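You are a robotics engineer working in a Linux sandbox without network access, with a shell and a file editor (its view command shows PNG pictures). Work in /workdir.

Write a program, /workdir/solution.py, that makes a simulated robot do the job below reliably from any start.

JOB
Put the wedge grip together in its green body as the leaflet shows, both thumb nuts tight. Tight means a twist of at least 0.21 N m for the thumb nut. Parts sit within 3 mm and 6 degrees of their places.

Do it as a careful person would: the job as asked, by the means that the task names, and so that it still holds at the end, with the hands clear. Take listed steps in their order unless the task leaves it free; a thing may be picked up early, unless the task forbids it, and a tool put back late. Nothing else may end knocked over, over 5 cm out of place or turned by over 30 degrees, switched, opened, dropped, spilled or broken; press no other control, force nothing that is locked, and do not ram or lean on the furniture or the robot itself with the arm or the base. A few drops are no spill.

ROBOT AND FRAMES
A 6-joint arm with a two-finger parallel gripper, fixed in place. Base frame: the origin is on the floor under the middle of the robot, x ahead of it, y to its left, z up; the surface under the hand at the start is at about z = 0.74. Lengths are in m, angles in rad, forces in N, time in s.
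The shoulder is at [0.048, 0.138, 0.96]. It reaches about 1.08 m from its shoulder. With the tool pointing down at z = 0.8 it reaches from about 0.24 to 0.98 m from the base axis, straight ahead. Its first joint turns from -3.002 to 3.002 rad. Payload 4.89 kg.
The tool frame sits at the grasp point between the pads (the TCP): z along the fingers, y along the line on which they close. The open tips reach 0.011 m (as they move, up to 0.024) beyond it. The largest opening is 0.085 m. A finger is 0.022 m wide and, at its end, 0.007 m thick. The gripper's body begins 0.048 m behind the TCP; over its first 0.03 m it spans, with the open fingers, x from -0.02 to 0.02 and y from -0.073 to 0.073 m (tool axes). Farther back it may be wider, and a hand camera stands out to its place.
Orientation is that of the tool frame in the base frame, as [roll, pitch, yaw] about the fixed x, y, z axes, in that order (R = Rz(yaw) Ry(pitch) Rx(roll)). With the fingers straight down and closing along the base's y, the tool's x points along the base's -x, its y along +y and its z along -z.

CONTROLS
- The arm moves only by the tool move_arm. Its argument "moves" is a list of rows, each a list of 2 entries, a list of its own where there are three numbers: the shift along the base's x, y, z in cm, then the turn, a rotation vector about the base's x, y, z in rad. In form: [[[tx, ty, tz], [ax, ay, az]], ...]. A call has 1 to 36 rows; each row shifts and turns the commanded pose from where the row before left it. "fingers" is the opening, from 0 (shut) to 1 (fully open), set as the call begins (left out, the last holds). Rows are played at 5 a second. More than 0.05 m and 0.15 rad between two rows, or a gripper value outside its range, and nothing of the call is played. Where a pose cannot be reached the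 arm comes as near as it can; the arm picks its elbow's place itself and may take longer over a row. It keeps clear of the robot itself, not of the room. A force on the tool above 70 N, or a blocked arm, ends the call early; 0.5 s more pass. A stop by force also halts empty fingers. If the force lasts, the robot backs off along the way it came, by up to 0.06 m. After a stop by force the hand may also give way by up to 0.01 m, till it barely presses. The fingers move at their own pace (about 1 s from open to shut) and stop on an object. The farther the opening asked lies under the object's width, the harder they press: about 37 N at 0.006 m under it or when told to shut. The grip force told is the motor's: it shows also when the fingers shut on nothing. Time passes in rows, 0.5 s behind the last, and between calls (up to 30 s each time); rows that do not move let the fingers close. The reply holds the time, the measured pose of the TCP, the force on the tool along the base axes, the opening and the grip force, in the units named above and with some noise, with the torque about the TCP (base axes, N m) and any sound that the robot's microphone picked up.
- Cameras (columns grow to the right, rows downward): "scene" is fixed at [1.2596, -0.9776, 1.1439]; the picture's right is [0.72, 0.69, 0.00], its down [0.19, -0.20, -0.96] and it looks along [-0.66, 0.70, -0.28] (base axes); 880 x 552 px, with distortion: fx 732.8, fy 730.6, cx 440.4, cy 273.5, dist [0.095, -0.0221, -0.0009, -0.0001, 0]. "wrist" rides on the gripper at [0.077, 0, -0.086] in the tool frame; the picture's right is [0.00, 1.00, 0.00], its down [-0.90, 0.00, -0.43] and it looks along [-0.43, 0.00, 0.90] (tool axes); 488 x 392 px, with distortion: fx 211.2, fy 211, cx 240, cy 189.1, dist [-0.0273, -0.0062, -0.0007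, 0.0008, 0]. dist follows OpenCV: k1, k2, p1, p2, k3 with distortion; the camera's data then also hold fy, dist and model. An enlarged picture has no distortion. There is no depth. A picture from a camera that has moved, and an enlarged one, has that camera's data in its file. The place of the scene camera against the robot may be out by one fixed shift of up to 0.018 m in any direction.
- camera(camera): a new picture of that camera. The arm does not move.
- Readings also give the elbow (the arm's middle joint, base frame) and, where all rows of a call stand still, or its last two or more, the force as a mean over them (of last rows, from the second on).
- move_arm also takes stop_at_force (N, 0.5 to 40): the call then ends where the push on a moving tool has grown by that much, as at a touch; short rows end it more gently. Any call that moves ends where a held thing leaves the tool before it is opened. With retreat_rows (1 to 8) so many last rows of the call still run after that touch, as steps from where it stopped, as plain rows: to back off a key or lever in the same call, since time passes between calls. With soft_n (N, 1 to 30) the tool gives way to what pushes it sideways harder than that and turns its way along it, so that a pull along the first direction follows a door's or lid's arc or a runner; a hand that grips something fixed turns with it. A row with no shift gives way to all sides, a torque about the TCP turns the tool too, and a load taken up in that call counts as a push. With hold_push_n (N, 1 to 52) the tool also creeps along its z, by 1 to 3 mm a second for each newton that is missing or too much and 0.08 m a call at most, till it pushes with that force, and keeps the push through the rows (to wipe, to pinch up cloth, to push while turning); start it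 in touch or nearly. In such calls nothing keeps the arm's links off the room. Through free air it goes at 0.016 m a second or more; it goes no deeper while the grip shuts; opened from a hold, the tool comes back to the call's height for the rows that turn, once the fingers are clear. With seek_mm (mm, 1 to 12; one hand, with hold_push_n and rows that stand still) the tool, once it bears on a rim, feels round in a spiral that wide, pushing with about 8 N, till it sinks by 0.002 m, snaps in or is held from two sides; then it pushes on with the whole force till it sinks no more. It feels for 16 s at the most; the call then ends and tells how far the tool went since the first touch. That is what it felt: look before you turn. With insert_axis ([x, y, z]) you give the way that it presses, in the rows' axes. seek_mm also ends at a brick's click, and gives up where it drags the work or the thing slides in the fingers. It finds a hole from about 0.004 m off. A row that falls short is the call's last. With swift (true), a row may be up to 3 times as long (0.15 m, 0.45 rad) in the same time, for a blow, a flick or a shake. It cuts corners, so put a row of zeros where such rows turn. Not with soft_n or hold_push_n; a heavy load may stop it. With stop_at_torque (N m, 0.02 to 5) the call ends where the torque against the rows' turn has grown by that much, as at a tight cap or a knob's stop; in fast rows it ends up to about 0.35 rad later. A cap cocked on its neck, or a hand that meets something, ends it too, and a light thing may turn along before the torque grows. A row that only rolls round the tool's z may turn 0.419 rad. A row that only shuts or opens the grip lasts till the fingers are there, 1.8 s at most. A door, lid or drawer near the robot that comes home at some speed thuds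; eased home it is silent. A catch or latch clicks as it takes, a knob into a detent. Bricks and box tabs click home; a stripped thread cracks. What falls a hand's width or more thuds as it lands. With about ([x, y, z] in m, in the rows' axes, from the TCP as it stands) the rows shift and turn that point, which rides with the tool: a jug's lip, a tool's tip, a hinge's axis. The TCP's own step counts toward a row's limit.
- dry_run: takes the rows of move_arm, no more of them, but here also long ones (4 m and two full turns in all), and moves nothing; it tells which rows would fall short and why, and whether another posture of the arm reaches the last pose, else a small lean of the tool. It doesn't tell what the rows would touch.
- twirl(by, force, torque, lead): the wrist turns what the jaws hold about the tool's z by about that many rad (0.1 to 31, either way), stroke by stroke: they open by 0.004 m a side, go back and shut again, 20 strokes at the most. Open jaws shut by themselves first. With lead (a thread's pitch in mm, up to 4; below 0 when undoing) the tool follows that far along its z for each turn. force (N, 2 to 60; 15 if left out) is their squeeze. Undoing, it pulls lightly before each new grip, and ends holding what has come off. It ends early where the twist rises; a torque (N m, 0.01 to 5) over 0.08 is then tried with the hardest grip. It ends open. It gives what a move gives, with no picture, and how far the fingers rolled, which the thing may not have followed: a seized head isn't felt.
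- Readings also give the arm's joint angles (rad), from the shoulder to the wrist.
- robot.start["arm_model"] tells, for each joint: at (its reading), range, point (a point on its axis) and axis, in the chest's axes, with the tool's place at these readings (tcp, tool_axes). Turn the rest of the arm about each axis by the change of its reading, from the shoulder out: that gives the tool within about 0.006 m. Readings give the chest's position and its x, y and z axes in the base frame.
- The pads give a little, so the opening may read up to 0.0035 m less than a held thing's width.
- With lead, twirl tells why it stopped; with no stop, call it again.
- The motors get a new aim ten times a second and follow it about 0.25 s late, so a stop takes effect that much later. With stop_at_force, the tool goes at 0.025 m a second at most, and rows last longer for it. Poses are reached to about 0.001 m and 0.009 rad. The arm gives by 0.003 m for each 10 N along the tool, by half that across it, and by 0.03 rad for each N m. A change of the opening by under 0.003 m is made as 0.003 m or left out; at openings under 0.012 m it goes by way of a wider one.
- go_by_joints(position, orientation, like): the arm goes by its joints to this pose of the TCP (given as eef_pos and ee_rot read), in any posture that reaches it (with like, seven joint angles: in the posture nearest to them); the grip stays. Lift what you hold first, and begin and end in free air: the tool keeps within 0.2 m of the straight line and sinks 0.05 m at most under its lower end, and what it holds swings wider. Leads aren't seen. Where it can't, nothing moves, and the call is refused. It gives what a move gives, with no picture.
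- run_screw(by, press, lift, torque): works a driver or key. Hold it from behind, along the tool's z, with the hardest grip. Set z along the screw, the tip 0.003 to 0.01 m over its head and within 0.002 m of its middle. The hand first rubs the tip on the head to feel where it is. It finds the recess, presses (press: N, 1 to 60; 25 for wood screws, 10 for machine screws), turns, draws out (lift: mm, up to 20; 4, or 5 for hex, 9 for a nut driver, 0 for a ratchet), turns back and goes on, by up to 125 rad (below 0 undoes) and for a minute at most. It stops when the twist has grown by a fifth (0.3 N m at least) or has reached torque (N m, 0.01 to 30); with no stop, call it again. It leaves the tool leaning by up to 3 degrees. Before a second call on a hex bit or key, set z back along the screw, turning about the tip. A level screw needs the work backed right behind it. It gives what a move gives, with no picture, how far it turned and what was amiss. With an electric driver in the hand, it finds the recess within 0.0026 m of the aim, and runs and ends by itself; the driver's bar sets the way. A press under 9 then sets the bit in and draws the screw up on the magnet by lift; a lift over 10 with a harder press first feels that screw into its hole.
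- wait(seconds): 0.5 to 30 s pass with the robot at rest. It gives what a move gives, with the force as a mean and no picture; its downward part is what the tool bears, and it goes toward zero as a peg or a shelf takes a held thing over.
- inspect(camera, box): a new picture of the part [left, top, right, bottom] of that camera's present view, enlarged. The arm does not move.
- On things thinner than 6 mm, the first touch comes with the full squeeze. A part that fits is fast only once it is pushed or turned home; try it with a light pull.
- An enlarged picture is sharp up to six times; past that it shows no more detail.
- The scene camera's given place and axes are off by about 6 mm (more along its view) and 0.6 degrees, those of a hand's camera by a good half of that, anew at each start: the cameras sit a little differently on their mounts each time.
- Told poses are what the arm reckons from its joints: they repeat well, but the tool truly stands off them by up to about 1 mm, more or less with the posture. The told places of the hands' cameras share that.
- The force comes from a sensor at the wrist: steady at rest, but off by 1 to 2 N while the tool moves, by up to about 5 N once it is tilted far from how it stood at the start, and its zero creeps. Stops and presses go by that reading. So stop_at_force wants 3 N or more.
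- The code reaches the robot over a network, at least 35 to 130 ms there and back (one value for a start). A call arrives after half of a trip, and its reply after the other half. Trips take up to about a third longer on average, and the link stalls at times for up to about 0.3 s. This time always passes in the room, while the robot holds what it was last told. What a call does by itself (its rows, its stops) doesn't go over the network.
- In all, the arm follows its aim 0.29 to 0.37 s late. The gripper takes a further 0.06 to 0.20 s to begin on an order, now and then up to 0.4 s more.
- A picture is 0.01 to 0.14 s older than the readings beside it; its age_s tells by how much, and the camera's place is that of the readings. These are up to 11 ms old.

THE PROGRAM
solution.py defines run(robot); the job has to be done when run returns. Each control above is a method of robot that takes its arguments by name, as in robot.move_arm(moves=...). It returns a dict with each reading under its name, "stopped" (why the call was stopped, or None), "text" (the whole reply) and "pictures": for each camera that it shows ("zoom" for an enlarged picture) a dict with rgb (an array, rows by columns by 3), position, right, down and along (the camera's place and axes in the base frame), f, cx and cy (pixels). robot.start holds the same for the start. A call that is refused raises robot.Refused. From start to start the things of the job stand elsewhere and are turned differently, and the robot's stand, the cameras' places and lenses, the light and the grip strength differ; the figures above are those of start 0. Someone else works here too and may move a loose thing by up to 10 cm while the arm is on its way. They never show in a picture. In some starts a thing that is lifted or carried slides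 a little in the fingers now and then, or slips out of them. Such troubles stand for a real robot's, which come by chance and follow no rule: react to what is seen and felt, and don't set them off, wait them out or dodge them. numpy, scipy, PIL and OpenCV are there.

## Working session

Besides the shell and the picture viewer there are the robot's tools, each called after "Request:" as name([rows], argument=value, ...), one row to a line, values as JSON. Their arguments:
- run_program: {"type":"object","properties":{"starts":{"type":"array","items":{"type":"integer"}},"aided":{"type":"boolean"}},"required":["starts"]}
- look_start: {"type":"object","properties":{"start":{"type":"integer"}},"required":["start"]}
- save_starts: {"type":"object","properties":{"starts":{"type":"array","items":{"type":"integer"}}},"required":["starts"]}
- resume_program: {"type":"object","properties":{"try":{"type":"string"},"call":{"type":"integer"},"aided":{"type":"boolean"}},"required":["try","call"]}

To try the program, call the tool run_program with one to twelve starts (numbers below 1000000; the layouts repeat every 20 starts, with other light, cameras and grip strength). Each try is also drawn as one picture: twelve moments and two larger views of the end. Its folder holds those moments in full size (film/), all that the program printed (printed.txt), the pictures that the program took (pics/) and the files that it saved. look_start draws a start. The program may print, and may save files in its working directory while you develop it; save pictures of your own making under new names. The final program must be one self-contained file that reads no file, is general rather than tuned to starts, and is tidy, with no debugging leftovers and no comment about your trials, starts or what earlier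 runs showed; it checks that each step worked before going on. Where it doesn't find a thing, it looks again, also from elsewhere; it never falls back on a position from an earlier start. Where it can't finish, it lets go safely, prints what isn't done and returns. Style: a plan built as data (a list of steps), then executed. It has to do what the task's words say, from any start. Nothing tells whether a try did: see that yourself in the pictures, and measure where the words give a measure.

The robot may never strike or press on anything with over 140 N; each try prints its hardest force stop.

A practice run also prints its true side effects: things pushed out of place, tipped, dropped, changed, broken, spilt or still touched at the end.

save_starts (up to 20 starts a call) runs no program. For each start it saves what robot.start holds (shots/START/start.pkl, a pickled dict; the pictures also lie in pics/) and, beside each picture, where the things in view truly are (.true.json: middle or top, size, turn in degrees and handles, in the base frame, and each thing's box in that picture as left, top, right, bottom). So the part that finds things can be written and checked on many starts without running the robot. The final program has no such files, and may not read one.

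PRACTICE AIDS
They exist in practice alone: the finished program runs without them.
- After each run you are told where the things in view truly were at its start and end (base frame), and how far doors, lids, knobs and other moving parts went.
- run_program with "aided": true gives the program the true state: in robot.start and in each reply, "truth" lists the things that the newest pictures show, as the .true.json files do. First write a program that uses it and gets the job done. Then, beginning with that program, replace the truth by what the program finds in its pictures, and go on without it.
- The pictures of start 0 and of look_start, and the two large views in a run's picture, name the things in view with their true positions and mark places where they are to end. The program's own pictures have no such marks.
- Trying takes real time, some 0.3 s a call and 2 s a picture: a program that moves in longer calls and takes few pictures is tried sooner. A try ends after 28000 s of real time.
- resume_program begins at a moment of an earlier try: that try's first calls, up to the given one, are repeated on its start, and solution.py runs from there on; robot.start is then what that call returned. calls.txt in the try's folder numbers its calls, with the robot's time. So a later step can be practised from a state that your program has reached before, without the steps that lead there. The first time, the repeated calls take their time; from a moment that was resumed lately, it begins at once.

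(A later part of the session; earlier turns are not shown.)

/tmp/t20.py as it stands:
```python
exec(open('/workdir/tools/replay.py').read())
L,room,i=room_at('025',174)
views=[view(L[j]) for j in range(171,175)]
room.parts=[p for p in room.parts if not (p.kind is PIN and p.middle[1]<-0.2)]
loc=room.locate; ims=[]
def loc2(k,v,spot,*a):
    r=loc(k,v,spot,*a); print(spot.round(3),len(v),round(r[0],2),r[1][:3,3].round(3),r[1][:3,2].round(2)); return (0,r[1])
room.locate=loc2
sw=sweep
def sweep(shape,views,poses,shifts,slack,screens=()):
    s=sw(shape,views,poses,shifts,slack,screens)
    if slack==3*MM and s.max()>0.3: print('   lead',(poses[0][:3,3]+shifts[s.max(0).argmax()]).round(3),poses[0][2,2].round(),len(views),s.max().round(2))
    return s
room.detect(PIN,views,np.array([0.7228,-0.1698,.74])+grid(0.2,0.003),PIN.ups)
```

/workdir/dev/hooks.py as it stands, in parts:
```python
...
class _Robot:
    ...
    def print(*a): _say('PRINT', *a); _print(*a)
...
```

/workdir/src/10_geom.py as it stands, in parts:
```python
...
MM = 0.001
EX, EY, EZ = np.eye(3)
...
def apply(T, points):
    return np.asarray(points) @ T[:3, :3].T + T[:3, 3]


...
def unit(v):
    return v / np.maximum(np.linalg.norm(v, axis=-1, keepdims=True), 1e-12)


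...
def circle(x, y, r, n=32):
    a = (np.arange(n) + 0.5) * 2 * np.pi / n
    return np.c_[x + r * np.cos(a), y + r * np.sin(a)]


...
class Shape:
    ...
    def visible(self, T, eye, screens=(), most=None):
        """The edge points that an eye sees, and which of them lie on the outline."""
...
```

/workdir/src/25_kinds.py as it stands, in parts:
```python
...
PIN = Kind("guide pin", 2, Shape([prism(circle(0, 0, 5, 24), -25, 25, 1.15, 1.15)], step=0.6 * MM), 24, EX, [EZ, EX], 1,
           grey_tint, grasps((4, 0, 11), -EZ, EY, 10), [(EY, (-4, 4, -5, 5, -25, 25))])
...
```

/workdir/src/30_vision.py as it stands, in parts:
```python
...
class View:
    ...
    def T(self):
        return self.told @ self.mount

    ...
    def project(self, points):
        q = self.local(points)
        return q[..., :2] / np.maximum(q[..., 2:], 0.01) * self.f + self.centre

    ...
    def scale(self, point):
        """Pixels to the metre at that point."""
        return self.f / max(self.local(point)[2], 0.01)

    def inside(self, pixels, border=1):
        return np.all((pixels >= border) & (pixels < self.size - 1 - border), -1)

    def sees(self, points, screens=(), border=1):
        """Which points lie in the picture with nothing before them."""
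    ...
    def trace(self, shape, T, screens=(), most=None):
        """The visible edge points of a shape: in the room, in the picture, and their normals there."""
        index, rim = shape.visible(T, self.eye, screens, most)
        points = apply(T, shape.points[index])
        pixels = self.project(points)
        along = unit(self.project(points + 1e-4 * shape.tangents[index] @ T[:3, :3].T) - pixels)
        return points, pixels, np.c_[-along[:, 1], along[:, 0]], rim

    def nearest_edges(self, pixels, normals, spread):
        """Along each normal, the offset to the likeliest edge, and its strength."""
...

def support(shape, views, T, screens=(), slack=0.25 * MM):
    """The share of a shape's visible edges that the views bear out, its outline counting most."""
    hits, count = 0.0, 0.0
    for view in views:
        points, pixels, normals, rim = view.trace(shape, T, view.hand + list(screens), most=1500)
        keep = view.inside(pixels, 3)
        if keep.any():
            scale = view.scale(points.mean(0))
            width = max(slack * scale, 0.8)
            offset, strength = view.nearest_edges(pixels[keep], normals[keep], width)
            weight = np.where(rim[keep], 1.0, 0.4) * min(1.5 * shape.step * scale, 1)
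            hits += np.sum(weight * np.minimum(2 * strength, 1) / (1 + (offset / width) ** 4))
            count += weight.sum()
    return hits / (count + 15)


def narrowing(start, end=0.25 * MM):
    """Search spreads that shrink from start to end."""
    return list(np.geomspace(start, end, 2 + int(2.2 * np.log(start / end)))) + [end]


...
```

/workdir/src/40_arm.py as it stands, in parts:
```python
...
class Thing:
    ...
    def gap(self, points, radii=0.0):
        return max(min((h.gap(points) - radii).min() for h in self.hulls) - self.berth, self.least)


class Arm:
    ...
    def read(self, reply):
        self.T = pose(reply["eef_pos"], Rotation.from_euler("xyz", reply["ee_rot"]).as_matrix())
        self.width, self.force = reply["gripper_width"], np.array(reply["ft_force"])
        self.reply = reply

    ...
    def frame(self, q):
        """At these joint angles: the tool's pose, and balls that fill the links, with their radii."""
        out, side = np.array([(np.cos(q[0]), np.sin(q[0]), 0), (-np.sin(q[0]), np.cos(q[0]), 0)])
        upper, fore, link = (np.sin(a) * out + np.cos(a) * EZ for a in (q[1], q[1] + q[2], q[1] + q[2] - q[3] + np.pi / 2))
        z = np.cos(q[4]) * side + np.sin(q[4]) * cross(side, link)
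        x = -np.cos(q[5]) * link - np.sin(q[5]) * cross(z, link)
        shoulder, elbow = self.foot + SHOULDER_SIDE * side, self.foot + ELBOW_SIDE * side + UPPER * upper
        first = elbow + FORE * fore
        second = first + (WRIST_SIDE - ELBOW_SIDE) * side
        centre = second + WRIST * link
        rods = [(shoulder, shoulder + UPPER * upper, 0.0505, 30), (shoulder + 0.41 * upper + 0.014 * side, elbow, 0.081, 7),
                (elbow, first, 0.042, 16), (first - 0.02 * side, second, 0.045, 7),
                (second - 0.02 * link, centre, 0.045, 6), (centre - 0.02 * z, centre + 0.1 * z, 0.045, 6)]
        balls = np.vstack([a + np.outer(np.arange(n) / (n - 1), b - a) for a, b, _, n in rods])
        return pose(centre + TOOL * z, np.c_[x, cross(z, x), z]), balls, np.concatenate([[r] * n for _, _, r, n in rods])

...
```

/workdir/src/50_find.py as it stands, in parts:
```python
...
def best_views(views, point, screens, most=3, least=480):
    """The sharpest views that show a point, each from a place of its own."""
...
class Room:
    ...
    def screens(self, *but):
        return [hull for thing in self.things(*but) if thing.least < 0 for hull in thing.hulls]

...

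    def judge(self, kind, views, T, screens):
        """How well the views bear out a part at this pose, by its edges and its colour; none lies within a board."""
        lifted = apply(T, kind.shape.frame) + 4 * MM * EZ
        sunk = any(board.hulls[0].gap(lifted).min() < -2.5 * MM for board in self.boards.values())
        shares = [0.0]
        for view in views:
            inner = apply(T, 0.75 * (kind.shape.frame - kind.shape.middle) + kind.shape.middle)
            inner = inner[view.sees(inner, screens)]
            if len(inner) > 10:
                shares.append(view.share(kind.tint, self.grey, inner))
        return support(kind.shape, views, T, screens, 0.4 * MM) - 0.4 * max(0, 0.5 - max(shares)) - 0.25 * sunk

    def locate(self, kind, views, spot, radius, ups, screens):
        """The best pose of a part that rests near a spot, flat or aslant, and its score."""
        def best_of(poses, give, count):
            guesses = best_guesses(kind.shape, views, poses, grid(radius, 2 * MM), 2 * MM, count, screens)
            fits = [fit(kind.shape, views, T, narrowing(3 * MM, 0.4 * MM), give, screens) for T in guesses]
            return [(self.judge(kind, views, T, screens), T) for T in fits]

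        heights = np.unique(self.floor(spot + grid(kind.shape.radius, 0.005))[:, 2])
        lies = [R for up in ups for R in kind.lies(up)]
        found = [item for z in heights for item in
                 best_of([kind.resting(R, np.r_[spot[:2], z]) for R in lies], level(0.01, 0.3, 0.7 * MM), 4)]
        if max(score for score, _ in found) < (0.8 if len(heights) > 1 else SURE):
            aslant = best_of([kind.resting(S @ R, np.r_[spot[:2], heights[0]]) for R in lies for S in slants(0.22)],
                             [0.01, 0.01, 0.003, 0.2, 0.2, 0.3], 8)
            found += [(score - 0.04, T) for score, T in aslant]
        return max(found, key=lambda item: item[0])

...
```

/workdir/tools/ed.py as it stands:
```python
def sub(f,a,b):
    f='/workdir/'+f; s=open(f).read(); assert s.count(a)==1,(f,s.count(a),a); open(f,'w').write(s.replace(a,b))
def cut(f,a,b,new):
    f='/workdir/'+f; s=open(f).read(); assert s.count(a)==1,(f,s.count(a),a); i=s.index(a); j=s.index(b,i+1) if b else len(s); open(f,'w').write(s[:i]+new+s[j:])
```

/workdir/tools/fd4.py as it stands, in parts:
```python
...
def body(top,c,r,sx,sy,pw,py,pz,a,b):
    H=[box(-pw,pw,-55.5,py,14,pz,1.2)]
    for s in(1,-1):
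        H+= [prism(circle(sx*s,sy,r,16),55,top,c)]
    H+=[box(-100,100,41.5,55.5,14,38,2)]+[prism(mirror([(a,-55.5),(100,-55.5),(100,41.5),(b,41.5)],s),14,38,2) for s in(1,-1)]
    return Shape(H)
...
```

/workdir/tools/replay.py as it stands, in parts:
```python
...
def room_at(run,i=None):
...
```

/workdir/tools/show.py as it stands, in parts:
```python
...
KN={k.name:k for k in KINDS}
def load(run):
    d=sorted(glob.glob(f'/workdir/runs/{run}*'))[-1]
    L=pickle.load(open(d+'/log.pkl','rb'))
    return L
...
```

```bash
cd /workdir && export OMP_NUM_THREADS=1 && ls runs/*/log.pkl | cut -d/ -f2 | tr '\n' ' '; R=$(ls runs/01[4-9]*/log.pkl runs/025*/log.pkl| cut -d/ -f2 | tr '\n' ' '); time python /tmp/t23.py /tmp/e1.pkl $R; cat > /tmp/t24.py <<'E'
import pickle,numpy as np,sys
rows=pickle.load(open(sys.argv[1],'rb'))
for k in sorted({r['kind'] for r in rows}):
    P=[r for r in rows if r['kind']==k and r['err']<.004]
    print(k,len(P),' '.join(f"{f} "+'/'.join(f'{x:.2f}' for x in np.percentile([r[f] for r in P],[0,5,50])) for f in ('old','fs','weak','smax','vis','pen')))
    for r in rows:
        if r['kind']==k and (r['err']>=.004 and r['old']>.45 or r['err']<.004 and (r['smax']<.4 or r['pen']<-2.5 or r['fs']<.55 or r['weak']<.3)): print('   ','BAD ' if r['err']>=.004 else 'true',r['run'],r['i'],round(r['err']*1000),' '.join(f"{f} {r[f]:.2f}" for f in ('old','fs','weak','smax','vis','pen')))
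E
python /tmp/t24.py /tmp/e1.pkl
```

```text
003_start0 004_start0 005_start0 006_start0 006_start8 007_start1 007_start10 007_start11 007_start12 007_start2 007_start3 007_start4 007_start6 007_start7 007_start9 008_start7 011_start7 012_start0 012_start2 012_start3 014_start0 014_start1 014_start2 014_start3 015_start10 015_start11 015_start4 015_start6 015_start8 015_start9 018_start15 018_start16 018_start17 018_start19 019_start11 019_start15 019_start17 019_start19 022_start11 023_start11 024_start11 025_start7 guide pin 72 old 0.44/0.49/0.79 fs 0.41/0.46/0.71 weak 0.25/0.32/0.68 smax 0.08/0.28/0.52 vis 0.62/0.62/0.62 pen -9.15/-8.86/-8.32
    true 014_start0 25 1 old 0.80 fs 0.74 weak 0.74 smax 0.39 vis 0.62 pen -8.19
    true 014_start0 91 1 old 0.52 fs 0.51 weak 0.46 smax 0.27 vis 0.62 pen -8.33
    true 014_start0 92 1 old 0.80 fs 0.70 weak 0.57 smax 0.60 vis 0.62 pen -8.33
    true 014_start0 101 1 old 0.78 fs 0.72 weak 0.65 smax 0.28 vis 0.62 pen -8.16
    true 014_start0 102 1 old 0.81 fs 0.70 weak 0.62 smax 0.55 vis 0.62 pen -8.16
    true 014_start1 25 1 old 0.77 fs 0.69 weak 0.71 smax 0.33 vis 0.62 pen -8.46
    true 014_start1 86 2 old 0.70 fs 0.63 weak 0.35 smax 0.28 vis 0.62 pen -9.15
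    true 014_start1 87 2 old 0.83 fs 0.75 weak 0.69 smax 0.56 vis 0.62 pen -9.15
    true 014_start1 96 1 old 0.73 fs 0.68 weak 0.29 smax 0.57 vis 0.62 pen -8.84
    true 014_start1 97 1 old 0.81 fs 0.74 weak 0.76 smax 0.68 vis 0.62 pen -8.84
    true 014_start2 97 1 old 0.79 fs 0.69 weak 0.67 smax 0.34 vis 0.62 pen -8.26
    true 014_start2 98 1 old 0.75 fs 0.70 weak 0.70 smax 0.61 vis 0.62 pen -8.26
    true 014_start2 107 1 old 0.66 fs 0.62 weak 0.42 smax 0.54 vis 0.62 pen -8.42
    true 014_start2 108 1 old 0.83 fs 0.77 weak 0.78 smax 0.63 vis 0.62 pen -8.42
    true 014_start3 87 1 old 0.44 fs 0.44 weak 0.39 smax 0.38 vis 0.62 pen -8.04
    true 014_start3 88 1 old 0.83 fs 0.75 weak 0.73 smax 0.58 vis 0.62 pen -8.04
    true 014_start3 100 0 old 0.79 fs 0.70 weak 0.48 smax 0.35 vis 0.62 pen -8.20
    true 014_start3 101 0 old 0.83 fs 0.73 weak 0.68 smax 0.56 vis 0.62 pen -8.20
    true 015_start10 25 2 old 0.75 fs 0.67 weak 0.67 smax 0.38 vis 0.62 pen -8.31
    true 015_start10 96 1 old 0.45 fs 0.43 weak 0.32 smax 0.52 vis 0.64 pen -8.86
    true 015_start10 97 1 old 0.86 fs 0.79 weak 0.81 smax 0.58 vis 0.64 pen -8.86
    true 015_start10 106 2 old 0.79 fs 0.70 weak 0.52 smax 0.30 vis 0.62 pen -8.59
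    true 015_start10 107 2 old 0.83 fs 0.76 weak 0.71 smax 0.57 vis 0.62 pen -8.59
    true 015_start4 80 1 old 0.73 fs 0.66 weak 0.47 smax 0.39 vis 0.62 pen -8.57
    true 015_start4 81 1 old 0.81 fs 0.74 weak 0.69 smax 0.66 vis 0.62 pen -8.57
    true 015_start4 90 2 old 0.44 fs 0.41 weak 0.28 smax 0.41 vis 0.62 pen -8.70
    true 015_start4 91 2 old 0.83 fs 0.76 weak 0.77 smax 0.65 vis 0.62 pen -8.70
    true 015_start6 25 2 old 0.81 fs 0.73 weak 0.73 smax 0.45 vis 0.62 pen -8.05
    true 015_start6 101 1 old 0.68 fs 0.62 weak 0.60 smax 0.29 vis 0.62 pen -8.62
    true 015_start6 102 1 old 0.79 fs 0.71 weak 0.69 smax 0.76 vis 0.62 pen -8.62
    true 015_start6 111 2 old 0.73 fs 0.68 weak 0.25 smax 0.51 vis 0.62 pen -8.35
    true 015_start6 112 2 old 0.80 fs 0.70 weak 0.68 smax 0.64 vis 0.62 pen -8.35
    true 015_start8 26 1 old 0.86 fs 0.77 weak 0.78 smax 0.41 vis 0.62 pen -8.01
    true 015_start8 27 1 old 0.85 fs 0.76 weak 0.73 smax 0.42 vis 0.62 pen -8.11
    true 015_start8 111 1 old 0.72 fs 0.64 weak 0.42 smax 0.28 vis 0.62 pen -8.56
    true 015_start8 112 1 old 0.83 fs 0.76 weak 0.78 smax 0.57 vis 0.62 pen -8.56
    true 015_start8 121 1 old 0.48 fs 0.44 weak 0.41 smax 0.30 vis 0.62 pen -8.73
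    true 015_start8 122 1 old 0.80 fs 0.73 weak 0.72 smax 0.61 vis 0.62 pen -8.73
    true 015_start9 89 1 old 0.67 fs 0.62 weak 0.60 smax 0.29 vis 0.62 pen -7.89
    true 015_start9 90 1 old 0.74 fs 0.70 weak 0.72 smax 0.59 vis 0.62 pen -7.89
    true 015_start9 99 2 old 0.67 fs 0.63 weak 0.34 smax 0.54 vis 0.62 pen -7.95
    true 015_start9 100 2 old 0.83 fs 0.77 weak 0.77 smax 0.58 vis 0.62 pen -7.95
    true 018_start16 25 1 old 0.80 fs 0.73 weak 0.72 smax 0.42 vis 0.62 pen -8.25
    true 018_start16 88 2 old 0.50 fs 0.47 weak 0.32 smax 0.53 vis 0.62 pen -8.36
    true 018_start16 89 2 old 0.84 fs 0.77 weak 0.77 smax 0.62 vis 0.62 pen -8.36
    true 018_start16 98 1 old 0.62 fs 0.60 weak 0.60 smax 0.34 vis 0.62 pen -8.44
    true 018_start16 99 1 old 0.80 fs 0.74 weak 0.74 smax 0.67 vis 0.62 pen -8.44
    true 018_start17 25 2 old 0.82 fs 0.69 weak 0.66 smax 0.51 vis 0.62 pen -8.30
    true 018_start17 107 2 old 0.75 fs 0.67 weak 0.51 smax 0.35 vis 0.62 pen -8.32
    true 018_start17 108 2 old 0.83 fs 0.76 weak 0.74 smax 0.67 vis 0.62 pen -8.32
    true 018_start17 117 1 old 0.75 fs 0.67 weak 0.48 smax 0.32 vis 0.62 pen -8.05
    true 018_start17 118 1 old 0.84 fs 0.77 weak 0.76 smax 0.67 vis 0.62 pen -8.05
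    true 019_start15 100 1 old 0.64 fs 0.59 weak 0.50 smax 0.38 vis 0.62 pen -8.18
    true 019_start15 101 1 old 0.81 fs 0.72 weak 0.67 smax 0.58 vis 0.62 pen -8.18
    true 019_start15 113 0 old 0.76 fs 0.72 weak 0.54 smax 0.08 vis 1.00 pen 69.94
    true 019_start15 114 0 old 0.74 fs 0.65 weak 0.50 smax 0.11 vis 1.00 pen 69.94
    true 019_start15 123 1 old 0.65 fs 0.61 weak 0.62 smax 0.40 vis 0.62 pen -8.51
    true 019_start15 124 1 old 0.77 fs 0.72 weak 0.73 smax 0.95 vis 0.62 pen -8.51
    true 019_start17 26 2 old 0.86 fs 0.76 weak 0.70 smax 0.55 vis 0.62 pen -8.89
    true 019_start17 83 2 old 0.55 fs 0.50 weak 0.41 smax 0.39 vis 0.62 pen -8.62
    true 019_start17 84 2 old 0.84 fs 0.77 weak 0.79 smax 0.67 vis 0.62 pen -8.62
    true 019_start17 93 1 old 0.51 fs 0.49 weak 0.49 smax 0.35 vis 0.62 pen -8.01
    true 019_start17 94 1 old 0.80 fs 0.73 weak 0.71 smax 0.69 vis 0.62 pen -8.01
    true 019_start19 92 0 old 0.71 fs 0.67 weak 0.68 smax 0.32 vis 0.63 pen -7.94
    true 019_start19 93 0 old 0.79 fs 0.73 weak 0.73 smax 0.60 vis 0.63 pen -7.94
    true 019_start19 102 1 old 0.77 fs 0.69 weak 0.48 smax 0.37 vis 0.62 pen -8.04
    true 019_start19 103 1 old 0.84 fs 0.77 weak 0.77 smax 0.69 vis 0.62 pen -8.04
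    true 025_start7 25 1 old 0.84 fs 0.76 weak 0.74 smax 0.46 vis 0.62 pen -8.41
    true 025_start7 169 1 old 0.80 fs 0.73 weak 0.64 smax 0.36 vis 0.62 pen -8.15
    true 025_start7 170 1 old 0.83 fs 0.75 weak 0.78 smax 0.68 vis 0.62 pen -8.15
    true 025_start7 175 1 old 0.79 fs 0.72 weak 0.63 smax 0.34 vis 0.62 pen -8.27
    true 025_start7 176 1 old 0.80 fs 0.73 weak 0.71 smax 0.65 vis 0.62 pen -8.27
    BAD  025_start7 185 151 old 0.73 fs 0.31 weak 0.10 smax 0.80 vis 1.00 pen 0.45
    BAD  025_start7 197 50 old 0.58 fs 0.59 weak 0.22 smax 0.47 vis 0.74 pen -2.23
    BAD  025_start7 198 50 old 0.61 fs 0.61 weak 0.29 smax 0.47 vis 0.74 pen -2.30
    BAD  025_start7 199 56 old 0.65 fs 0.57 weak 0.32 smax 1.00 vis 0.62 pen -6.95
    BAD  025_start7 204 59 old 0.83 fs 0.83 weak 0.80 smax 0.00 vis 0.00 pen -6.94
    BAD  025_start7 205 51 old 0.78 fs 0.40 weak 0.12 smax 0.89 vis 0.70 pen -6.96
    BAD  025_start7 210 158 old 0.84 fs 0.84 weak 0.72 smax 0.00 vis 0.00 pen -2.37
    BAD  025_start7 211 158 old 0.86 fs 0.85 weak 0.85 smax 0.00 vis 0.00 pen -2.15
    BAD  025_start7 212 157 old 0.85 fs 0.85 weak 0.85 smax 0.00 vis 0.00 pen -2.01
    BAD  025_start7 213 158 old 0.85 fs 0.85 weak 0.85 smax 0.00 vis 0.00 pen -1.75
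    BAD  025_start7 214 158 old 0.85 fs 0.85 weak 0.85 smax 0.00 vis 0.00 pen -1.75
    BAD  025_start7 215 158 old 0.84 fs 0.84 weak 0.84 smax 0.00 vis 0.00 pen -2.00
    BAD  025_start7 216 157 old 0.84 fs 0.84 weak 0.84 smax 0.00 vis 0.00 pen -2.26
    BAD  025_start7 217 158 old 0.84 fs 0.84 weak 0.84 smax 0.00 vis 0.00 pen -2.35
    BAD  025_start7 218 157 old 0.85 fs 0.85 weak 0.85 smax 0.00 vis 0.00 pen -2.29
    BAD  025_start7 219 158 old 0.84 fs 0.84 weak 0.84 smax 0.00 vis 0.00 pen -2.34
    BAD  025_start7 220 158 old 0.76 fs 0.75 weak 0.75 smax 0.00 vis 0.00 pen -2.34
    BAD  025_start7 221 157 old 0.85 fs 0.85 weak 0.85 smax 0.00 vis 0.00 pen -2.23
    BAD  025_start7 222 157 old 0.85 fs 0.85 weak 0.85 smax 0.00 vis 0.00 pen -2.43
    BAD  025_start7 223 158 old 0.80 fs 0.80 weak 0.80 smax 0.00 vis 0.00 pen -2.41
jaw carrier 105 old 0.23/0.39/0.86 fs 0.24/0.35/0.85 weak 0.03/0.07/0.74 smax 0.27/0.39/0.87 vis 0.90/0.97/1.00 pen -0.01/0.07/0.76
    true 014_start0 40 1 old 0.84 fs 0.83 weak 0.59 smax 0.27 vis 1.00 pen 62.58
    true 014_start0 52 1 old 0.64 fs 0.61 weak 0.41 smax 0.39 vis 0.98 pen 0.14
    true 014_start1 56 1 old 0.53 fs 0.44 weak 0.13 smax 0.52 vis 1.00 pen 0.57
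    true 014_start2 47 2 old 0.29 fs 0.28 weak 0.14 smax 0.50 vis 1.00 pen 0.40
    true 014_start3 47 1 old 0.25 fs 0.27 weak 0.15 smax 0.45 vis 1.00 pen 68.75
    true 014_start3 57 1 old 0.58 fs 0.50 weak 0.12 smax 0.47 vis 1.00 pen 0.15
    true 015_start10 58 1 old 0.55 fs 0.51 weak 0.07 smax 0.39 vis 1.00 pen 0.41
    true 015_start4 36 1 old 0.42 fs 0.38 weak 0.20 smax 0.57 vis 0.97 pen 0.23
    true 015_start4 46 1 old 0.39 fs 0.34 weak 0.06 smax 0.50 vis 1.00 pen 0.26
    true 015_start6 45 1 old 0.92 fs 0.91 weak 0.92 smax 0.39 vis 1.00 pen 63.26
    true 015_start6 47 1 old 0.49 fs 0.55 weak 0.14 smax 0.52 vis 1.00 pen 61.22
    true 015_start6 57 1 old 0.52 fs 0.49 weak 0.06 smax 0.40 vis 1.00 pen 0.20
    true 015_start8 44 2 old 0.47 fs 0.44 weak 0.14 smax 0.97 vis 1.00 pen 55.96
    true 015_start8 56 2 old 0.23 fs 0.24 weak 0.08 smax 0.38 vis 0.98 pen 0.14
    true 015_start9 35 0 old 0.44 fs 0.43 weak 0.34 smax 0.84 vis 1.00 pen 47.56
    true 015_start9 45 1 old 0.52 fs 0.51 weak 0.42 smax 0.40 vis 0.99 pen 0.24
    true 018_start16 54 1 old 0.56 fs 0.50 weak 0.16 smax 0.39 vis 0.97 pen 0.22
    true 018_start17 60 1 old 0.35 fs 0.29 weak 0.12 smax 0.61 vis 0.94 pen 0.16
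    true 018_start17 70 1 old 0.46 fs 0.42 weak 0.06 smax 0.37 vis 0.99 pen 0.25
    true 019_start11 45 1 old 0.59 fs 0.55 weak 0.23 smax 0.52 vis 1.00 pen 0.40
    true 019_start17 39 1 old 0.32 fs 0.28 weak 0.10 smax 0.55 vis 0.95 pen 0.22
    true 019_start17 49 1 old 0.49 fs 0.45 weak 0.06 smax 0.37 vis 0.97 pen 0.20
    true 019_start19 48 1 old 0.50 fs 0.48 weak 0.32 smax 0.71 vis 1.00 pen 56.01
    true 025_start7 63 1 old 0.50 fs 0.50 weak 0.20 smax 0.41 vis 0.95 pen 0.04
    true 025_start7 78 1 old 0.60 fs 0.62 weak 0.24 smax 0.55 vis 1.00 pen 61.03
    true 025_start7 88 2 old 0.38 fs 0.37 weak 0.08 smax 0.40 vis 0.98 pen 0.12
    true 025_start7 103 2 old 0.46 fs 0.47 weak 0.03 smax 1.00 vis 1.00 pen 72.13
    true 025_start7 104 2 old 0.88 fs 0.86 weak 0.86 smax 0.39 vis 1.00 pen 72.13
keeper plate 55 old 0.11/0.24/0.82 fs 0.10/0.24/0.82 weak 0.03/0.07/0.57 smax 0.77/0.85/0.87 vis 1.00/1.00/1.00 pen 0.01/0.01/0.04
    true 014_start0 121 1 old 0.60 fs 0.61 weak 0.08 smax 0.86 vis 1.00 pen 0.01
    true 014_start1 106 1 old 0.61 fs 0.62 weak 0.19 smax 0.85 vis 1.00 pen 0.08
    true 014_start1 116 1 old 0.57 fs 0.59 weak 0.09 smax 0.86 vis 1.00 pen 0.03
    true 014_start2 117 1 old 0.27 fs 0.27 weak 0.13 smax 0.87 vis 1.00 pen 0.04
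    true 014_start2 127 1 old 0.58 fs 0.59 weak 0.08 smax 0.86 vis 1.00 pen 0.15
    true 014_start3 110 1 old 0.26 fs 0.26 weak 0.08 smax 0.89 vis 1.00 pen 0.04
    true 014_start3 120 0 old 0.63 fs 0.64 weak 0.11 smax 0.86 vis 1.00 pen 0.19
    true 015_start10 116 1 old 0.56 fs 0.57 weak 0.07 smax 0.85 vis 1.00 pen 0.08
    true 015_start10 126 2 old 0.32 fs 0.33 weak 0.08 smax 0.86 vis 1.00 pen 0.02
    true 015_start4 100 1 old 0.37 fs 0.38 weak 0.08 smax 0.87 vis 1.00 pen 0.04
    true 015_start4 110 1 old 0.57 fs 0.59 weak 0.12 smax 0.87 vis 1.00 pen 0.08
    true 015_start6 121 2 old 0.51 fs 0.52 weak 0.10 smax 0.85 vis 1.00 pen 0.01
    true 015_start6 131 1 old 0.58 fs 0.60 weak 0.07 smax 0.86 vis 1.00 pen 0.02
    true 015_start8 131 1 old 0.61 fs 0.62 weak 0.13 smax 0.77 vis 1.00 pen 0.09
    true 015_start8 141 1 old 0.52 fs 0.53 weak 0.09 smax 0.86 vis 1.00 pen 0.02
    true 015_start9 109 1 old 0.64 fs 0.66 weak 0.28 smax 0.85 vis 1.00 pen 0.04
    true 015_start9 119 1 old 0.59 fs 0.59 weak 0.29 smax 0.86 vis 1.00 pen 0.04
    true 018_start16 108 1 old 0.61 fs 0.62 weak 0.15 smax 0.87 vis 1.00 pen 0.05
    true 018_start16 118 1 old 0.59 fs 0.61 weak 0.12 smax 0.87 vis 1.00 pen 0.03
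    true 018_start17 127 1 old 0.19 fs 0.19 weak 0.08 smax 0.86 vis 1.00 pen 0.17
    true 019_start15 143 1 old 0.43 fs 0.44 weak 0.08 smax 0.87 vis 1.00 pen 0.13
    true 019_start17 103 1 old 0.11 fs 0.11 weak 0.03 smax 0.86 vis 1.00 pen 0.03
    true 019_start17 113 0 old 0.11 fs 0.10 weak 0.03 smax 0.87 vis 1.00 pen 0.07
pusher block 76 old 0.15/0.35/0.81 fs 0.16/0.38/0.80 weak 0.05/0.11/0.44 smax 0.21/0.27/1.00 vis 0.79/0.86/1.00 pen -3.05/-0.19/31.36
    true 014_start0 26 0 old 0.57 fs 0.56 weak 0.21 smax 0.94 vis 1.00 pen 32.87
    true 014_start1 27 0 old 0.39 fs 0.40 weak 0.22 smax 0.28 vis 1.00 pen 39.59
    BAD  014_start1 30 53 old 0.71 fs 0.34 weak 0.04 smax 0.84 vis 1.00 pen 47.13
    true 014_start1 36 1 old 0.66 fs 0.66 weak 0.20 smax 0.62 vis 1.00 pen 41.60
    true 014_start2 32 1 old 0.85 fs 0.83 weak 0.80 smax 0.22 vis 1.00 pen 76.76
    true 014_start2 33 2 old 0.15 fs 0.18 weak 0.05 smax 0.21 vis 1.00 pen 78.02
    true 014_start2 34 2 old 0.85 fs 0.84 weak 0.21 smax 0.94 vis 1.00 pen 78.02
    BAD  014_start2 37 28 old 0.63 fs 0.66 weak 0.23 smax 1.00 vis 1.00 pen 52.70
    BAD  014_start2 38 28 old 0.73 fs 0.78 weak 0.60 smax 1.00 vis 1.00 pen 52.70
    true 014_start3 25 3 old 0.61 fs 0.59 weak 0.08 smax 1.00 vis 1.00 pen -3.05
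    true 014_start3 26 3 old 0.83 fs 0.81 weak 0.13 smax 1.00 vis 1.00 pen -3.05
    true 014_start3 32 0 old 0.55 fs 0.54 weak 0.31 smax 0.36 vis 0.93 pen 47.87
    true 015_start10 34 2 old 0.19 fs 0.21 weak 0.06 smax 0.35 vis 1.00 pen 77.10
    true 015_start10 35 2 old 0.81 fs 0.80 weak 0.46 smax 0.36 vis 1.00 pen 77.10
    true 015_start10 38 1 old 0.70 fs 0.72 weak 0.19 smax 0.62 vis 1.00 pen 57.68
    true 015_start11 25 1 old 0.76 fs 0.76 weak 0.50 smax 0.34 vis 1.00 pen 0.22
    true 015_start4 26 1 old 0.16 fs 0.16 weak 0.11 smax 0.75 vis 1.00 pen 22.57
    true 015_start6 27 1 old 0.88 fs 0.88 weak 0.61 smax 0.23 vis 1.00 pen 100.28
    true 015_start6 33 1 old 0.57 fs 0.58 weak 0.26 smax 0.43 vis 0.81 pen 51.07
    true 015_start8 30 1 old 0.78 fs 0.72 weak 0.17 smax 0.83 vis 1.00 pen 0.74
    true 015_start8 34 1 old 0.50 fs 0.52 weak 0.23 smax 0.42 vis 0.88 pen 41.56
    true 015_start9 25 1 old 0.77 fs 0.79 weak 0.14 smax 0.42 vis 1.00 pen 0.32
    true 018_start15 26 0 old 0.65 fs 0.69 weak 0.22 smax 1.00 vis 1.00 pen 0.84
    true 018_start16 26 1 old 0.48 fs 0.47 weak 0.21 smax 1.00 vis 1.00 pen 31.36
    true 018_start16 30 0 old 0.67 fs 0.66 weak 0.25 smax 0.41 vis 0.87 pen 25.99
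    true 018_start19 27 0 old 0.73 fs 0.75 weak 0.24 smax 0.93 vis 1.00 pen 77.42
    true 019_start11 25 1 old 0.83 fs 0.82 weak 0.74 smax 0.34 vis 1.00 pen 0.12
    true 025_start7 26 1 old 0.67 fs 0.69 weak 0.15 smax 1.00 vis 1.00 pen 0.21
    true 025_start7 28 1 old 0.71 fs 0.70 weak 0.19 smax 1.00 vis 1.00 pen 0.21
    true 025_start7 30 1 old 0.54 fs 0.58 weak 0.16 smax 1.00 vis 1.00 pen 0.20
    true 025_start7 49 3 old 0.22 fs 0.31 weak 0.06 smax 0.24 vis 1.00 pen 74.83
    true 025_start7 50 3 old 0.83 fs 0.80 weak 0.19 smax 0.54 vis 1.00 pen 74.83
thumb nut 61 old 0.30/0.32/0.74 fs 0.27/0.30/0.74 weak 0.03/0.05/0.64 smax 0.60/0.99/1.00 vis 1.00/1.00/1.00 pen 0.08/0.11/0.33
    true 014_start0 131 1 old 0.58 fs 0.53 weak 0.17 smax 0.99 vis 1.00 pen 0.08
    true 014_start0 141 1 old 0.40 fs 0.36 weak 0.06 smax 1.00 vis 1.00 pen 0.15
    true 014_start1 126 1 old 0.32 fs 0.29 weak 0.08 smax 1.00 vis 1.00 pen 0.23
    true 014_start1 136 1 old 0.39 fs 0.36 weak 0.11 smax 1.00 vis 1.00 pen 0.33
    true 014_start1 142 1 old 0.47 fs 0.48 weak 0.27 smax 1.00 vis 1.00 pen 1.70
    BAD  014_start1 149 7 old 0.58 fs 0.49 weak 0.30 smax 0.98 vis 1.00 pen -0.46
    true 014_start1 152 1 old 0.30 fs 0.29 weak 0.12 smax 1.00 vis 1.00 pen 88.32
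    true 014_start1 158 1 old 0.43 fs 0.42 weak 0.15 smax 0.94 vis 1.00 pen 76.09
    true 014_start2 137 1 old 0.48 fs 0.42 weak 0.11 smax 1.00 vis 1.00 pen 0.86
    true 014_start2 147 1 old 0.34 fs 0.33 weak 0.11 smax 1.00 vis 1.00 pen 0.75
    true 014_start3 130 1 old 0.41 fs 0.38 weak 0.16 smax 1.00 vis 1.00 pen 0.71
    true 014_start3 140 2 old 0.44 fs 0.42 weak 0.13 smax 1.00 vis 1.00 pen 0.63
    true 015_start10 136 1 old 0.40 fs 0.36 weak 0.09 smax 1.00 vis 1.00 pen 0.17
    true 015_start10 146 1 old 0.35 fs 0.34 weak 0.09 smax 1.00 vis 1.00 pen 0.11
    true 015_start4 120 1 old 0.39 fs 0.37 weak 0.08 smax 1.00 vis 1.00 pen 0.30
    true 015_start4 130 1 old 0.35 fs 0.30 weak 0.04 smax 1.00 vis 1.00 pen 0.35
    true 015_start6 141 1 old 0.34 fs 0.30 weak 0.04 smax 1.00 vis 1.00 pen 0.23
    true 015_start6 151 1 old 0.37 fs 0.33 weak 0.05 smax 1.00 vis 1.00 pen 0.22
    true 015_start8 151 2 old 0.43 fs 0.39 weak 0.10 smax 1.00 vis 1.00 pen 0.14
    true 015_start8 167 1 old 0.32 fs 0.31 weak 0.10 smax 0.60 vis 1.00 pen 0.14
    true 015_start9 129 1 old 0.44 fs 0.42 weak 0.20 smax 1.00 vis 1.00 pen 0.30
    true 015_start9 139 1 old 0.45 fs 0.43 weak 0.18 smax 1.00 vis 1.00 pen 0.32
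    true 018_start16 138 1 old 0.52 fs 0.49 weak 0.23 smax 1.00 vis 1.00 pen 0.28
    true 019_start15 153 1 old 0.56 fs 0.52 weak 0.27 smax 1.00 vis 1.00 pen 0.43
    true 019_start15 163 1 old 0.42 fs 0.41 weak 0.20 smax 1.00 vis 1.00 pen 0.50
    true 019_start17 123 1 old 0.30 fs 0.27 weak 0.03 smax 1.00 vis 1.00 pen 0.43
    true 019_start17 133 1 old 0.32 fs 0.31 weak 0.08 smax 1.00 vis 1.00 pen 0.38
    true 019_start19 132 0 old 0.53 fs 0.52 weak 0.29 smax 1.00 vis 1.00 pen 0.44
toothed jaw 195 old 0.34/0.47/0.85 fs 0.38/0.48/0.83 weak 0.16/0.28/0.75 smax 0.26/0.38/0.97 vis 0.69/1.00/1.00 pen -0.68/0.07/28.28
    true 014_start0 68 1 old 0.83 fs 0.81 weak 0.75 smax 0.38 vis 1.00 pen 80.87
    true 014_start1 26 1 old 0.86 fs 0.82 weak 0.77 smax 0.37 vis 1.00 pen 0.73
    true 014_start1 66 1 old 0.39 fs 0.40 weak 0.30 smax 0.84 vis 1.00 pen 0.72
    true 014_start1 76 1 old 0.43 fs 0.42 weak 0.26 smax 0.82 vis 1.00 pen 0.48
    true 014_start2 82 1 old 0.49 fs 0.47 weak 0.33 smax 0.52 vis 1.00 pen 40.98
    true 014_start2 87 0 old 0.59 fs 0.59 weak 0.52 smax 0.26 vis 1.00 pen 95.98
    true 014_start2 88 0 old 0.90 fs 0.88 weak 0.89 smax 0.33 vis 1.00 pen 95.98
    true 014_start3 68 1 old 0.82 fs 0.80 weak 0.76 smax 0.38 vis 1.00 pen 0.24
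    true 015_start11 73 1 old 0.54 fs 0.54 weak 0.32 smax 1.00 vis 1.00 pen 12.23
    true 015_start11 101 1 old 0.70 fs 0.70 weak 0.29 smax 1.00 vis 1.00 pen 12.23
    true 015_start4 56 1 old 0.34 fs 0.38 weak 0.16 smax 0.63 vis 1.00 pen 25.69
    true 015_start6 77 1 old 0.47 fs 0.48 weak 0.32 smax 0.60 vis 1.00 pen 0.07
    true 015_start6 78 1 old 0.86 fs 0.85 weak 0.82 smax 0.36 vis 1.00 pen 0.07
    true 015_start6 87 1 old 0.48 fs 0.41 weak 0.20 smax 0.63 vis 1.00 pen 30.96
    true 015_start8 71 2 old 0.92 fs 0.91 weak 0.93 smax 0.33 vis 1.00 pen 75.96
    true 015_start8 86 1 old 0.46 fs 0.45 weak 0.36 smax 0.93 vis 1.00 pen 2.07
    true 015_start8 94 1 old 0.77 fs 0.71 weak 0.28 smax 0.64 vis 1.00 pen 84.11
    true 015_start8 101 2 old 0.55 fs 0.53 weak 0.18 smax 0.44 vis 1.00 pen 84.09
    true 015_start9 55 1 old 0.57 fs 0.65 weak 0.29 smax 0.46 vis 1.00 pen 0.19
    true 015_start9 56 1 old 0.89 fs 0.86 weak 0.83 smax 0.29 vis 1.00 pen 0.19
    true 015_start9 70 1 old 0.91 fs 0.88 weak 0.87 smax 0.36 vis 1.00 pen 65.46
    true 018_start16 64 1 old 0.43 fs 0.43 weak 0.31 smax 0.70 vis 1.00 pen 0.05
    true 018_start16 78 1 old 0.36 fs 0.40 weak 0.21 smax 0.58 vis 1.00 pen 54.76
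    true 018_start17 26 1 old 0.77 fs 0.76 weak 0.59 smax 0.26 vis 1.00 pen 0.19
    true 018_start17 90 2 old 0.55 fs 0.54 weak 0.27 smax 0.69 vis 1.00 pen 18.04
    true 018_start17 94 1 old 0.41 fs 0.55 weak 0.19 smax 0.44 vis 1.00 pen 83.25
    true 019_start11 59 1 old 0.44 fs 0.44 weak 0.21 smax 1.00 vis 1.00 pen 12.52
    true 019_start15 77 1 old 0.85 fs 0.85 weak 0.82 smax 0.38 vis 1.00 pen 0.27
    BAD  019_start17 27 6 old 0.74 fs 0.63 weak 0.55 smax 0.45 vis 1.00 pen -0.76
    true 019_start17 73 1 old 0.40 fs 0.55 weak 0.17 smax 0.45 vis 1.00 pen 82.69
    true 019_start19 69 1 old 0.84 fs 0.83 weak 0.80 smax 0.39 vis 1.00 pen 0.07
    true 019_start19 78 1 old 0.39 fs 0.42 weak 0.22 smax 1.00 vis 1.00 pen 64.09
    BAD  025_start7 148 65 old 0.61 fs 0.59 weak 0.49 smax 0.85 vis 0.39 pen -7.17
real	0m7.252s
user	0m6.778s
sys	0m0.380s
```

```bash
cd /workdir && export OMP_NUM_THREADS=1 && python tools/show.py 019_start15 111n 113n 114n 100n && python - <<'E'
import cv2; im=cv2.imread('/tmp/v.png'); cv2.imwrite('/tmp/v.png',cv2.resize(im,None,fx=.6,fy=.6,interpolation=cv2.INTER_AREA))
E
cat /tmp/c1.log
```

```text
025_start7 47 185.27959156036377
```

View /tmp/v.png

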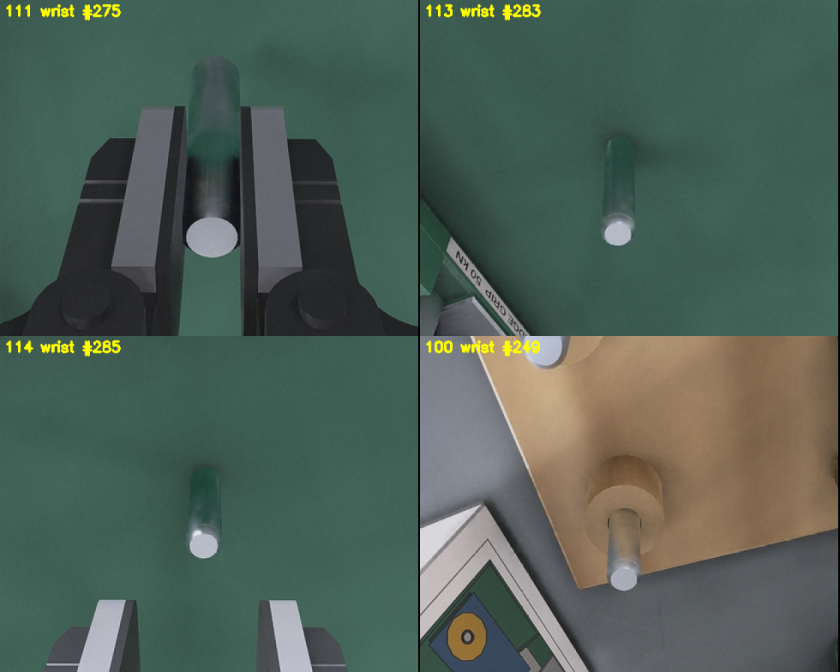

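```bash
cd /workdir && export OMP_NUM_THREADS=1 && cp -r src /tmp/src_bak2 && grep -h twirl runs/019_start15/trace.txt | cut -c1-600 | head -3; cat > /tmp/e.py <<'E'
exec(open('/workdir/tools/ed.py').read())
f='src/30_vision.py'
sub(f,'''        """The visible edge points of a shape: in the room, in the picture, and their normals there."""
        index, rim = shape.visible(T, self.eye, screens, most)
        points = apply(T, shape.points[index])
        pixels = self.project(points)
        along = unit(self.project(points + 1e-4 * shape.tangents[index] @ T[:3, :3].T) - pixels)
        return points, pixels, np.c_[-along[:, 1], along[:, 0]], rim
''','''        """The visible edge points of a shape: in the room, in the picture, their normals there, and their weights."""
        index, rim = shape.visible(T, self.eye, screens, most)
        points = apply(T, shape.points[index])
        pixels = self.project(points)
        along = self.project(points + shape.step * shape.tangents[index] @ T[:3, :3].T) - pixels
        step = shape.step * self.scale(apply(T, shape.middle))
        weights = np.where(rim, 1.0, 0.4) * np.minimum(2 * np.linalg.norm(along, axis=1) / step, 1) * min(1.5 * step, 1)
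        return points, pixels, unit(np.c_[-along[:, 1], along[:, 0]]), weights
''')
cut(f,'def support(','def narrowing','''def borne_out(shape, view, T, screens, slack):
    """For the edge points that a view shows: how well it bears each out, their weights, and their outward normals."""
    _, pixels, normals, weights = view.trace(shape, T, view.hand + list(screens), most=1500)
    keep, middle = view.inside(pixels, 3), apply(T, shape.middle)
    pixels, normals, width = pixels[keep], normals[keep], max(slack * view.scale(middle), 0.8)
    offset, strength = view.nearest_edges(pixels, normals, width) if keep.any() else np.zeros((2, 0))
    normals *= np.sign(np.sum(normals * (pixels - view.project(middle)), 1, keepdims=True))
    return np.minimum(2 * strength, 1) / (1 + (offset / width) ** 4), weights[keep], normals


def support(shape, views, T, screens=(), slack=0.25 * MM, all_round=False):
    """The share of a shape's visible edges that the views bear out; all round, less if one side of it is lacking."""
    found = [borne_out(shape, view, T, screens, slack) for view in views]
    share = sum(hits @ weights for hits, weights, _ in found) / (sum(weights.sum() for _, weights, _ in found) + 15)
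    if not (all_round and found):
        return share
    sides = [(hits, weights[:, None] * np.maximum(normals @ circle(0, 0, 1, 12).T, 0) ** 4) for hits, weights, normals in found]
    weakest = np.mean([np.min((hits @ side + 2 * share) / (side.sum(0) + 2)) for hits, side in sides])
    return share - max(0.45 - weakest, 0)


''')
f='src/50_find.py'
cut(f,'    def judge(','    def locate(','''    def judge(self, kind, views, T, screens):
        """How well the views bear out a part at this pose: by edges and colour, in the open, not within a board or the body."""
        points = apply(T, kind.shape.frame)
        sunk = self.body.gap(points) + self.body.berth < -3.5 * MM \\
            or any(board.hulls[0].gap(points + 4 * MM * EZ).min() < -2.5 * MM for board in self.boards.values())
        shown, tinted = 0.0, 0.0
        for view, layer in itertools.product(views, (points, points[points[:, 2] > points[:, 2].max() - 4 * MM])):
            inner = layer + 0.25 * (layer.mean(0) - layer)
            seen = view.sees(inner, screens)
            shown = max(shown, seen.mean())
            if seen.sum() > 10:
                tinted = max(tinted, view.share(kind.tint, self.grey, inner[seen]))
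        edges = support(kind.shape, views, T, screens, 0.4 * MM, all_round=kind is PIN)
        return edges - 0.4 * max(0.5 - tinted, 0) - max(0.4 - shown, 0) - 0.25 * sunk

''')
f='src/40_arm.py'
sub(f,'''(first - 0.02 * side, second, 0.045, 7),
                (second - 0.02 * link, centre, 0.045, 6)''','''(first, second, 0.056, 7),
                (second, centre, 0.056, 6)''')
E
python /tmp/e.py; cat /tmp/c1.log; cat > /tmp/t25.py <<'E'
exec(open('/workdir/tools/replay.py').read())
C=pickle.load(open('/tmp/c1.pkl','rb'))
for run in sorted({c['run'] for c in C}):
    L,room,i=room_at(run); keep=room.parts; res={}
    for c in (c for c in C if c['run']==run):
        k=KN[c['kind']]; room.parts=[p for p in keep if p.kind is not k or not c['hide']]
        s=room.judge(k,[view(L[j]) for j in c['views']],c['T'],room.screens())
        if max(s,c['old'])>.45 or c['err']<.005: res.setdefault(c['kind'],[]).append(f"{'T' if c['err']<.005 else 'f'}{len(c['views'])} {c['old']:.2f}>{s:.2f}")
    for k,v in res.items(): print(run,k,' | '.join(v))
E
python /tmp/t25.py; python /tmp/t20.py | grep -v lead
```

```text
    #396 twirl 0 {'by': 31, 'torque': 0.3, 'lead': 1.25} t 748.5 [658.5, 415.8, 832.1] F [0.5, -0.3, -0.2] w 0.0451 0.1  fingers rolled: 18.151 strokes: 7
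    #397 twirl 0 {'by': 31, 'torque': 0.3, 'lead': 1.25} t 815.1 [658.7, 415.8, 830.0] F [0.6, -0.5, 0.0] w 0.0451 0.0  fingers rolled: 15.708 strokes: 6
    #398 twirl 0 {'by': 31, 'torque': 0.3, 'lead': 1.25} t 853.1 [658.1, 415.9, 829.4] F [0.4, -0.4, -0.1] w 0.0451 0.1 the twist at the wrist rose to the torque asked for fingers rolled: 4.73 strokes: 4
025_start7 47 185.27959156036377
018_start16 92 168.2332410812378
018_start16 guide pin T3 0.67>0.67 | T2 0.75>0.75 | f3 0.72>0.65 | f3 0.72>0.65
018_start16 thumb nut T2 0.82>0.81 | T2 0.85>0.84 | f2 0.51>0.55 | f1 0.55>0.55 | T2 0.62>0.21 | f2 0.51>0.55 | f1 0.55>0.55 | T2 0.65>0.24
018_start16 toothed jaw T2 0.70>0.70 | T3 0.72>0.72 | f1 0.46>0.49 | f2 0.54>0.59 | T3 0.56>0.16 | f1 0.46>0.49
018_start16 jaw carrier T2 0.81>0.81 | T2 0.79>0.83 | f1 0.52>0.56 | f3 0.44>0.49 | f1 0.52>0.56 | f3 0.44>0.49 | f2 0.46>0.43
018_start16 keeper plate T3 0.75>0.74 | T2 0.79>0.79 | f2 0.48>0.49 | f3 0.58>0.62 | f2 0.52>0.56
025_start7 guide pin f2 0.51>0.18 | f2 0.55>0.35 | T3 0.74>0.72 | f3 0.80>0.74 | f2 0.51>0.18 | f2 0.55>0.35 | f3 0.80>0.74 | f2 0.50>0.34
025_start7 thumb nut T2 0.83>0.83 | T2 0.84>0.84 | f2 0.47>0.51 | f2 0.45>0.47 | f2 0.45>0.48 | T2 0.64>0.24 | f2 0.47>0.51 | T2 0.63>0.23 | f2 0.45>0.47 | T2 0.65>0.25
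025_start7 toothed jaw T2 0.86>0.86 | T2 0.85>0.85 | f1 0.59>0.65 | f2 0.47>0.19 | f1 0.48>0.48 | f2 0.49>0.51 | f1 0.59>0.65 | f2 0.47>0.19 | T2 0.65>0.25
025_start7 jaw carrier T3 0.88>0.88 | T3 0.84>0.84 | f1 0.54>0.58 | f1 0.54>0.58 | f2 0.49>0.52
025_start7 keeper plate T2 0.83>0.83 | T3 0.81>0.81 | f3 0.58>0.69 | f2 0.51>0.54
[ 0.771 -0.155  0.74 ] 2 0.64 [ 0.768 -0.155  0.745] [-0.93 -0.36  0.  ]
[ 0.708 -0.293  0.747] 2 0.68 [ 0.712 -0.306  0.752] [-0.05 -1.    0.  ]
[ 0.708 -0.278  0.747] 2 0.61 [ 0.713 -0.293  0.752] [-0.05 -1.    0.  ]
[ 0.909 -0.218  0.74 ] 1 -0.4 [ 0.905 -0.228  0.765] [0.19 0.12 0.97]
[ 0.543 -0.254  0.74 ] 1 0.26 [ 0.545 -0.255  0.745] [-1.    0.06 -0.  ]
```

```bash
cd /workdir && export OMP_NUM_THREADS=1 && cat >> tools/replay.py <<'E'
def crop(v,shape,T,label='',size=260):
    m=apply(T,shape.middle); c=v.project(m); r=max(shape.radius*1.6*v.scale(m),20); k=size/(2*r)
    im=cv2.warpAffine(v.rgb[...,::-1],np.array([[k,0,size/2-k*c[0]],[0,k,size/2-k*c[1]]]),(size,size),flags=cv2.INTER_CUBIC)
    for u in v.trace(shape,T,v.hand)[1][::3]: cv2.circle(im,tuple(np.int32(((u-c)*k+size/2)*16)),8,(0,0,255),-1,cv2.LINE_AA,4)
    cv2.putText(im,label,(3,14),0,0.45,(0,255,255),1); return im
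def sheet(ims,cols=5):
    ims=ims+[ims[0]*0]*(-len(ims)%cols); cv2.imwrite('/tmp/v.png',np.vstack([np.hstack(ims[i:i+cols]) for i in range(0,len(ims),cols)]))
E
cat > /tmp/t26.py <<'E'
exec(open('/workdir/tools/replay.py').read())
C=pickle.load(open('/tmp/c1.pkl','rb')); ims=[]
for run in sorted({c['run'] for c in C}):
    L,room,i=room_at(run); keep=room.parts
    for c in (c for c in C if c['run']==run and c['hide'] and c['err']>.005):
        k=KN[c['kind']]; room.parts=[p for p in keep if p.kind is not k]
        s=room.judge(k,[view(L[j]) for j in c['views']],c['T'],room.screens())
        if s>.6: ims+=[crop(view(L[j]),k.shape,c['T'],f"{c['kind'][-5:]} {s:.2f} z{c['T'][2,3]:.3f}") for j in c['views'][:2]]
L,room,i=room_at('025',174); views=[view(L[j]) for j in range(171,175)]; sc=room.screens()
for spot in ([.708,-.293,.747],[.771,-.155,.74]):
    spot=np.array(spot); vs=best_views(views,spot,sc); s,T=room.locate(PIN,vs,spot,.012,PIN.ups,sc); ims+=[crop(v,PIN.shape,T,f'{s:.2f} {v.scale(spot):.0f}') for v in vs]
sheet(ims)
E
python /tmp/t26.py
```

```text
(no output)
```

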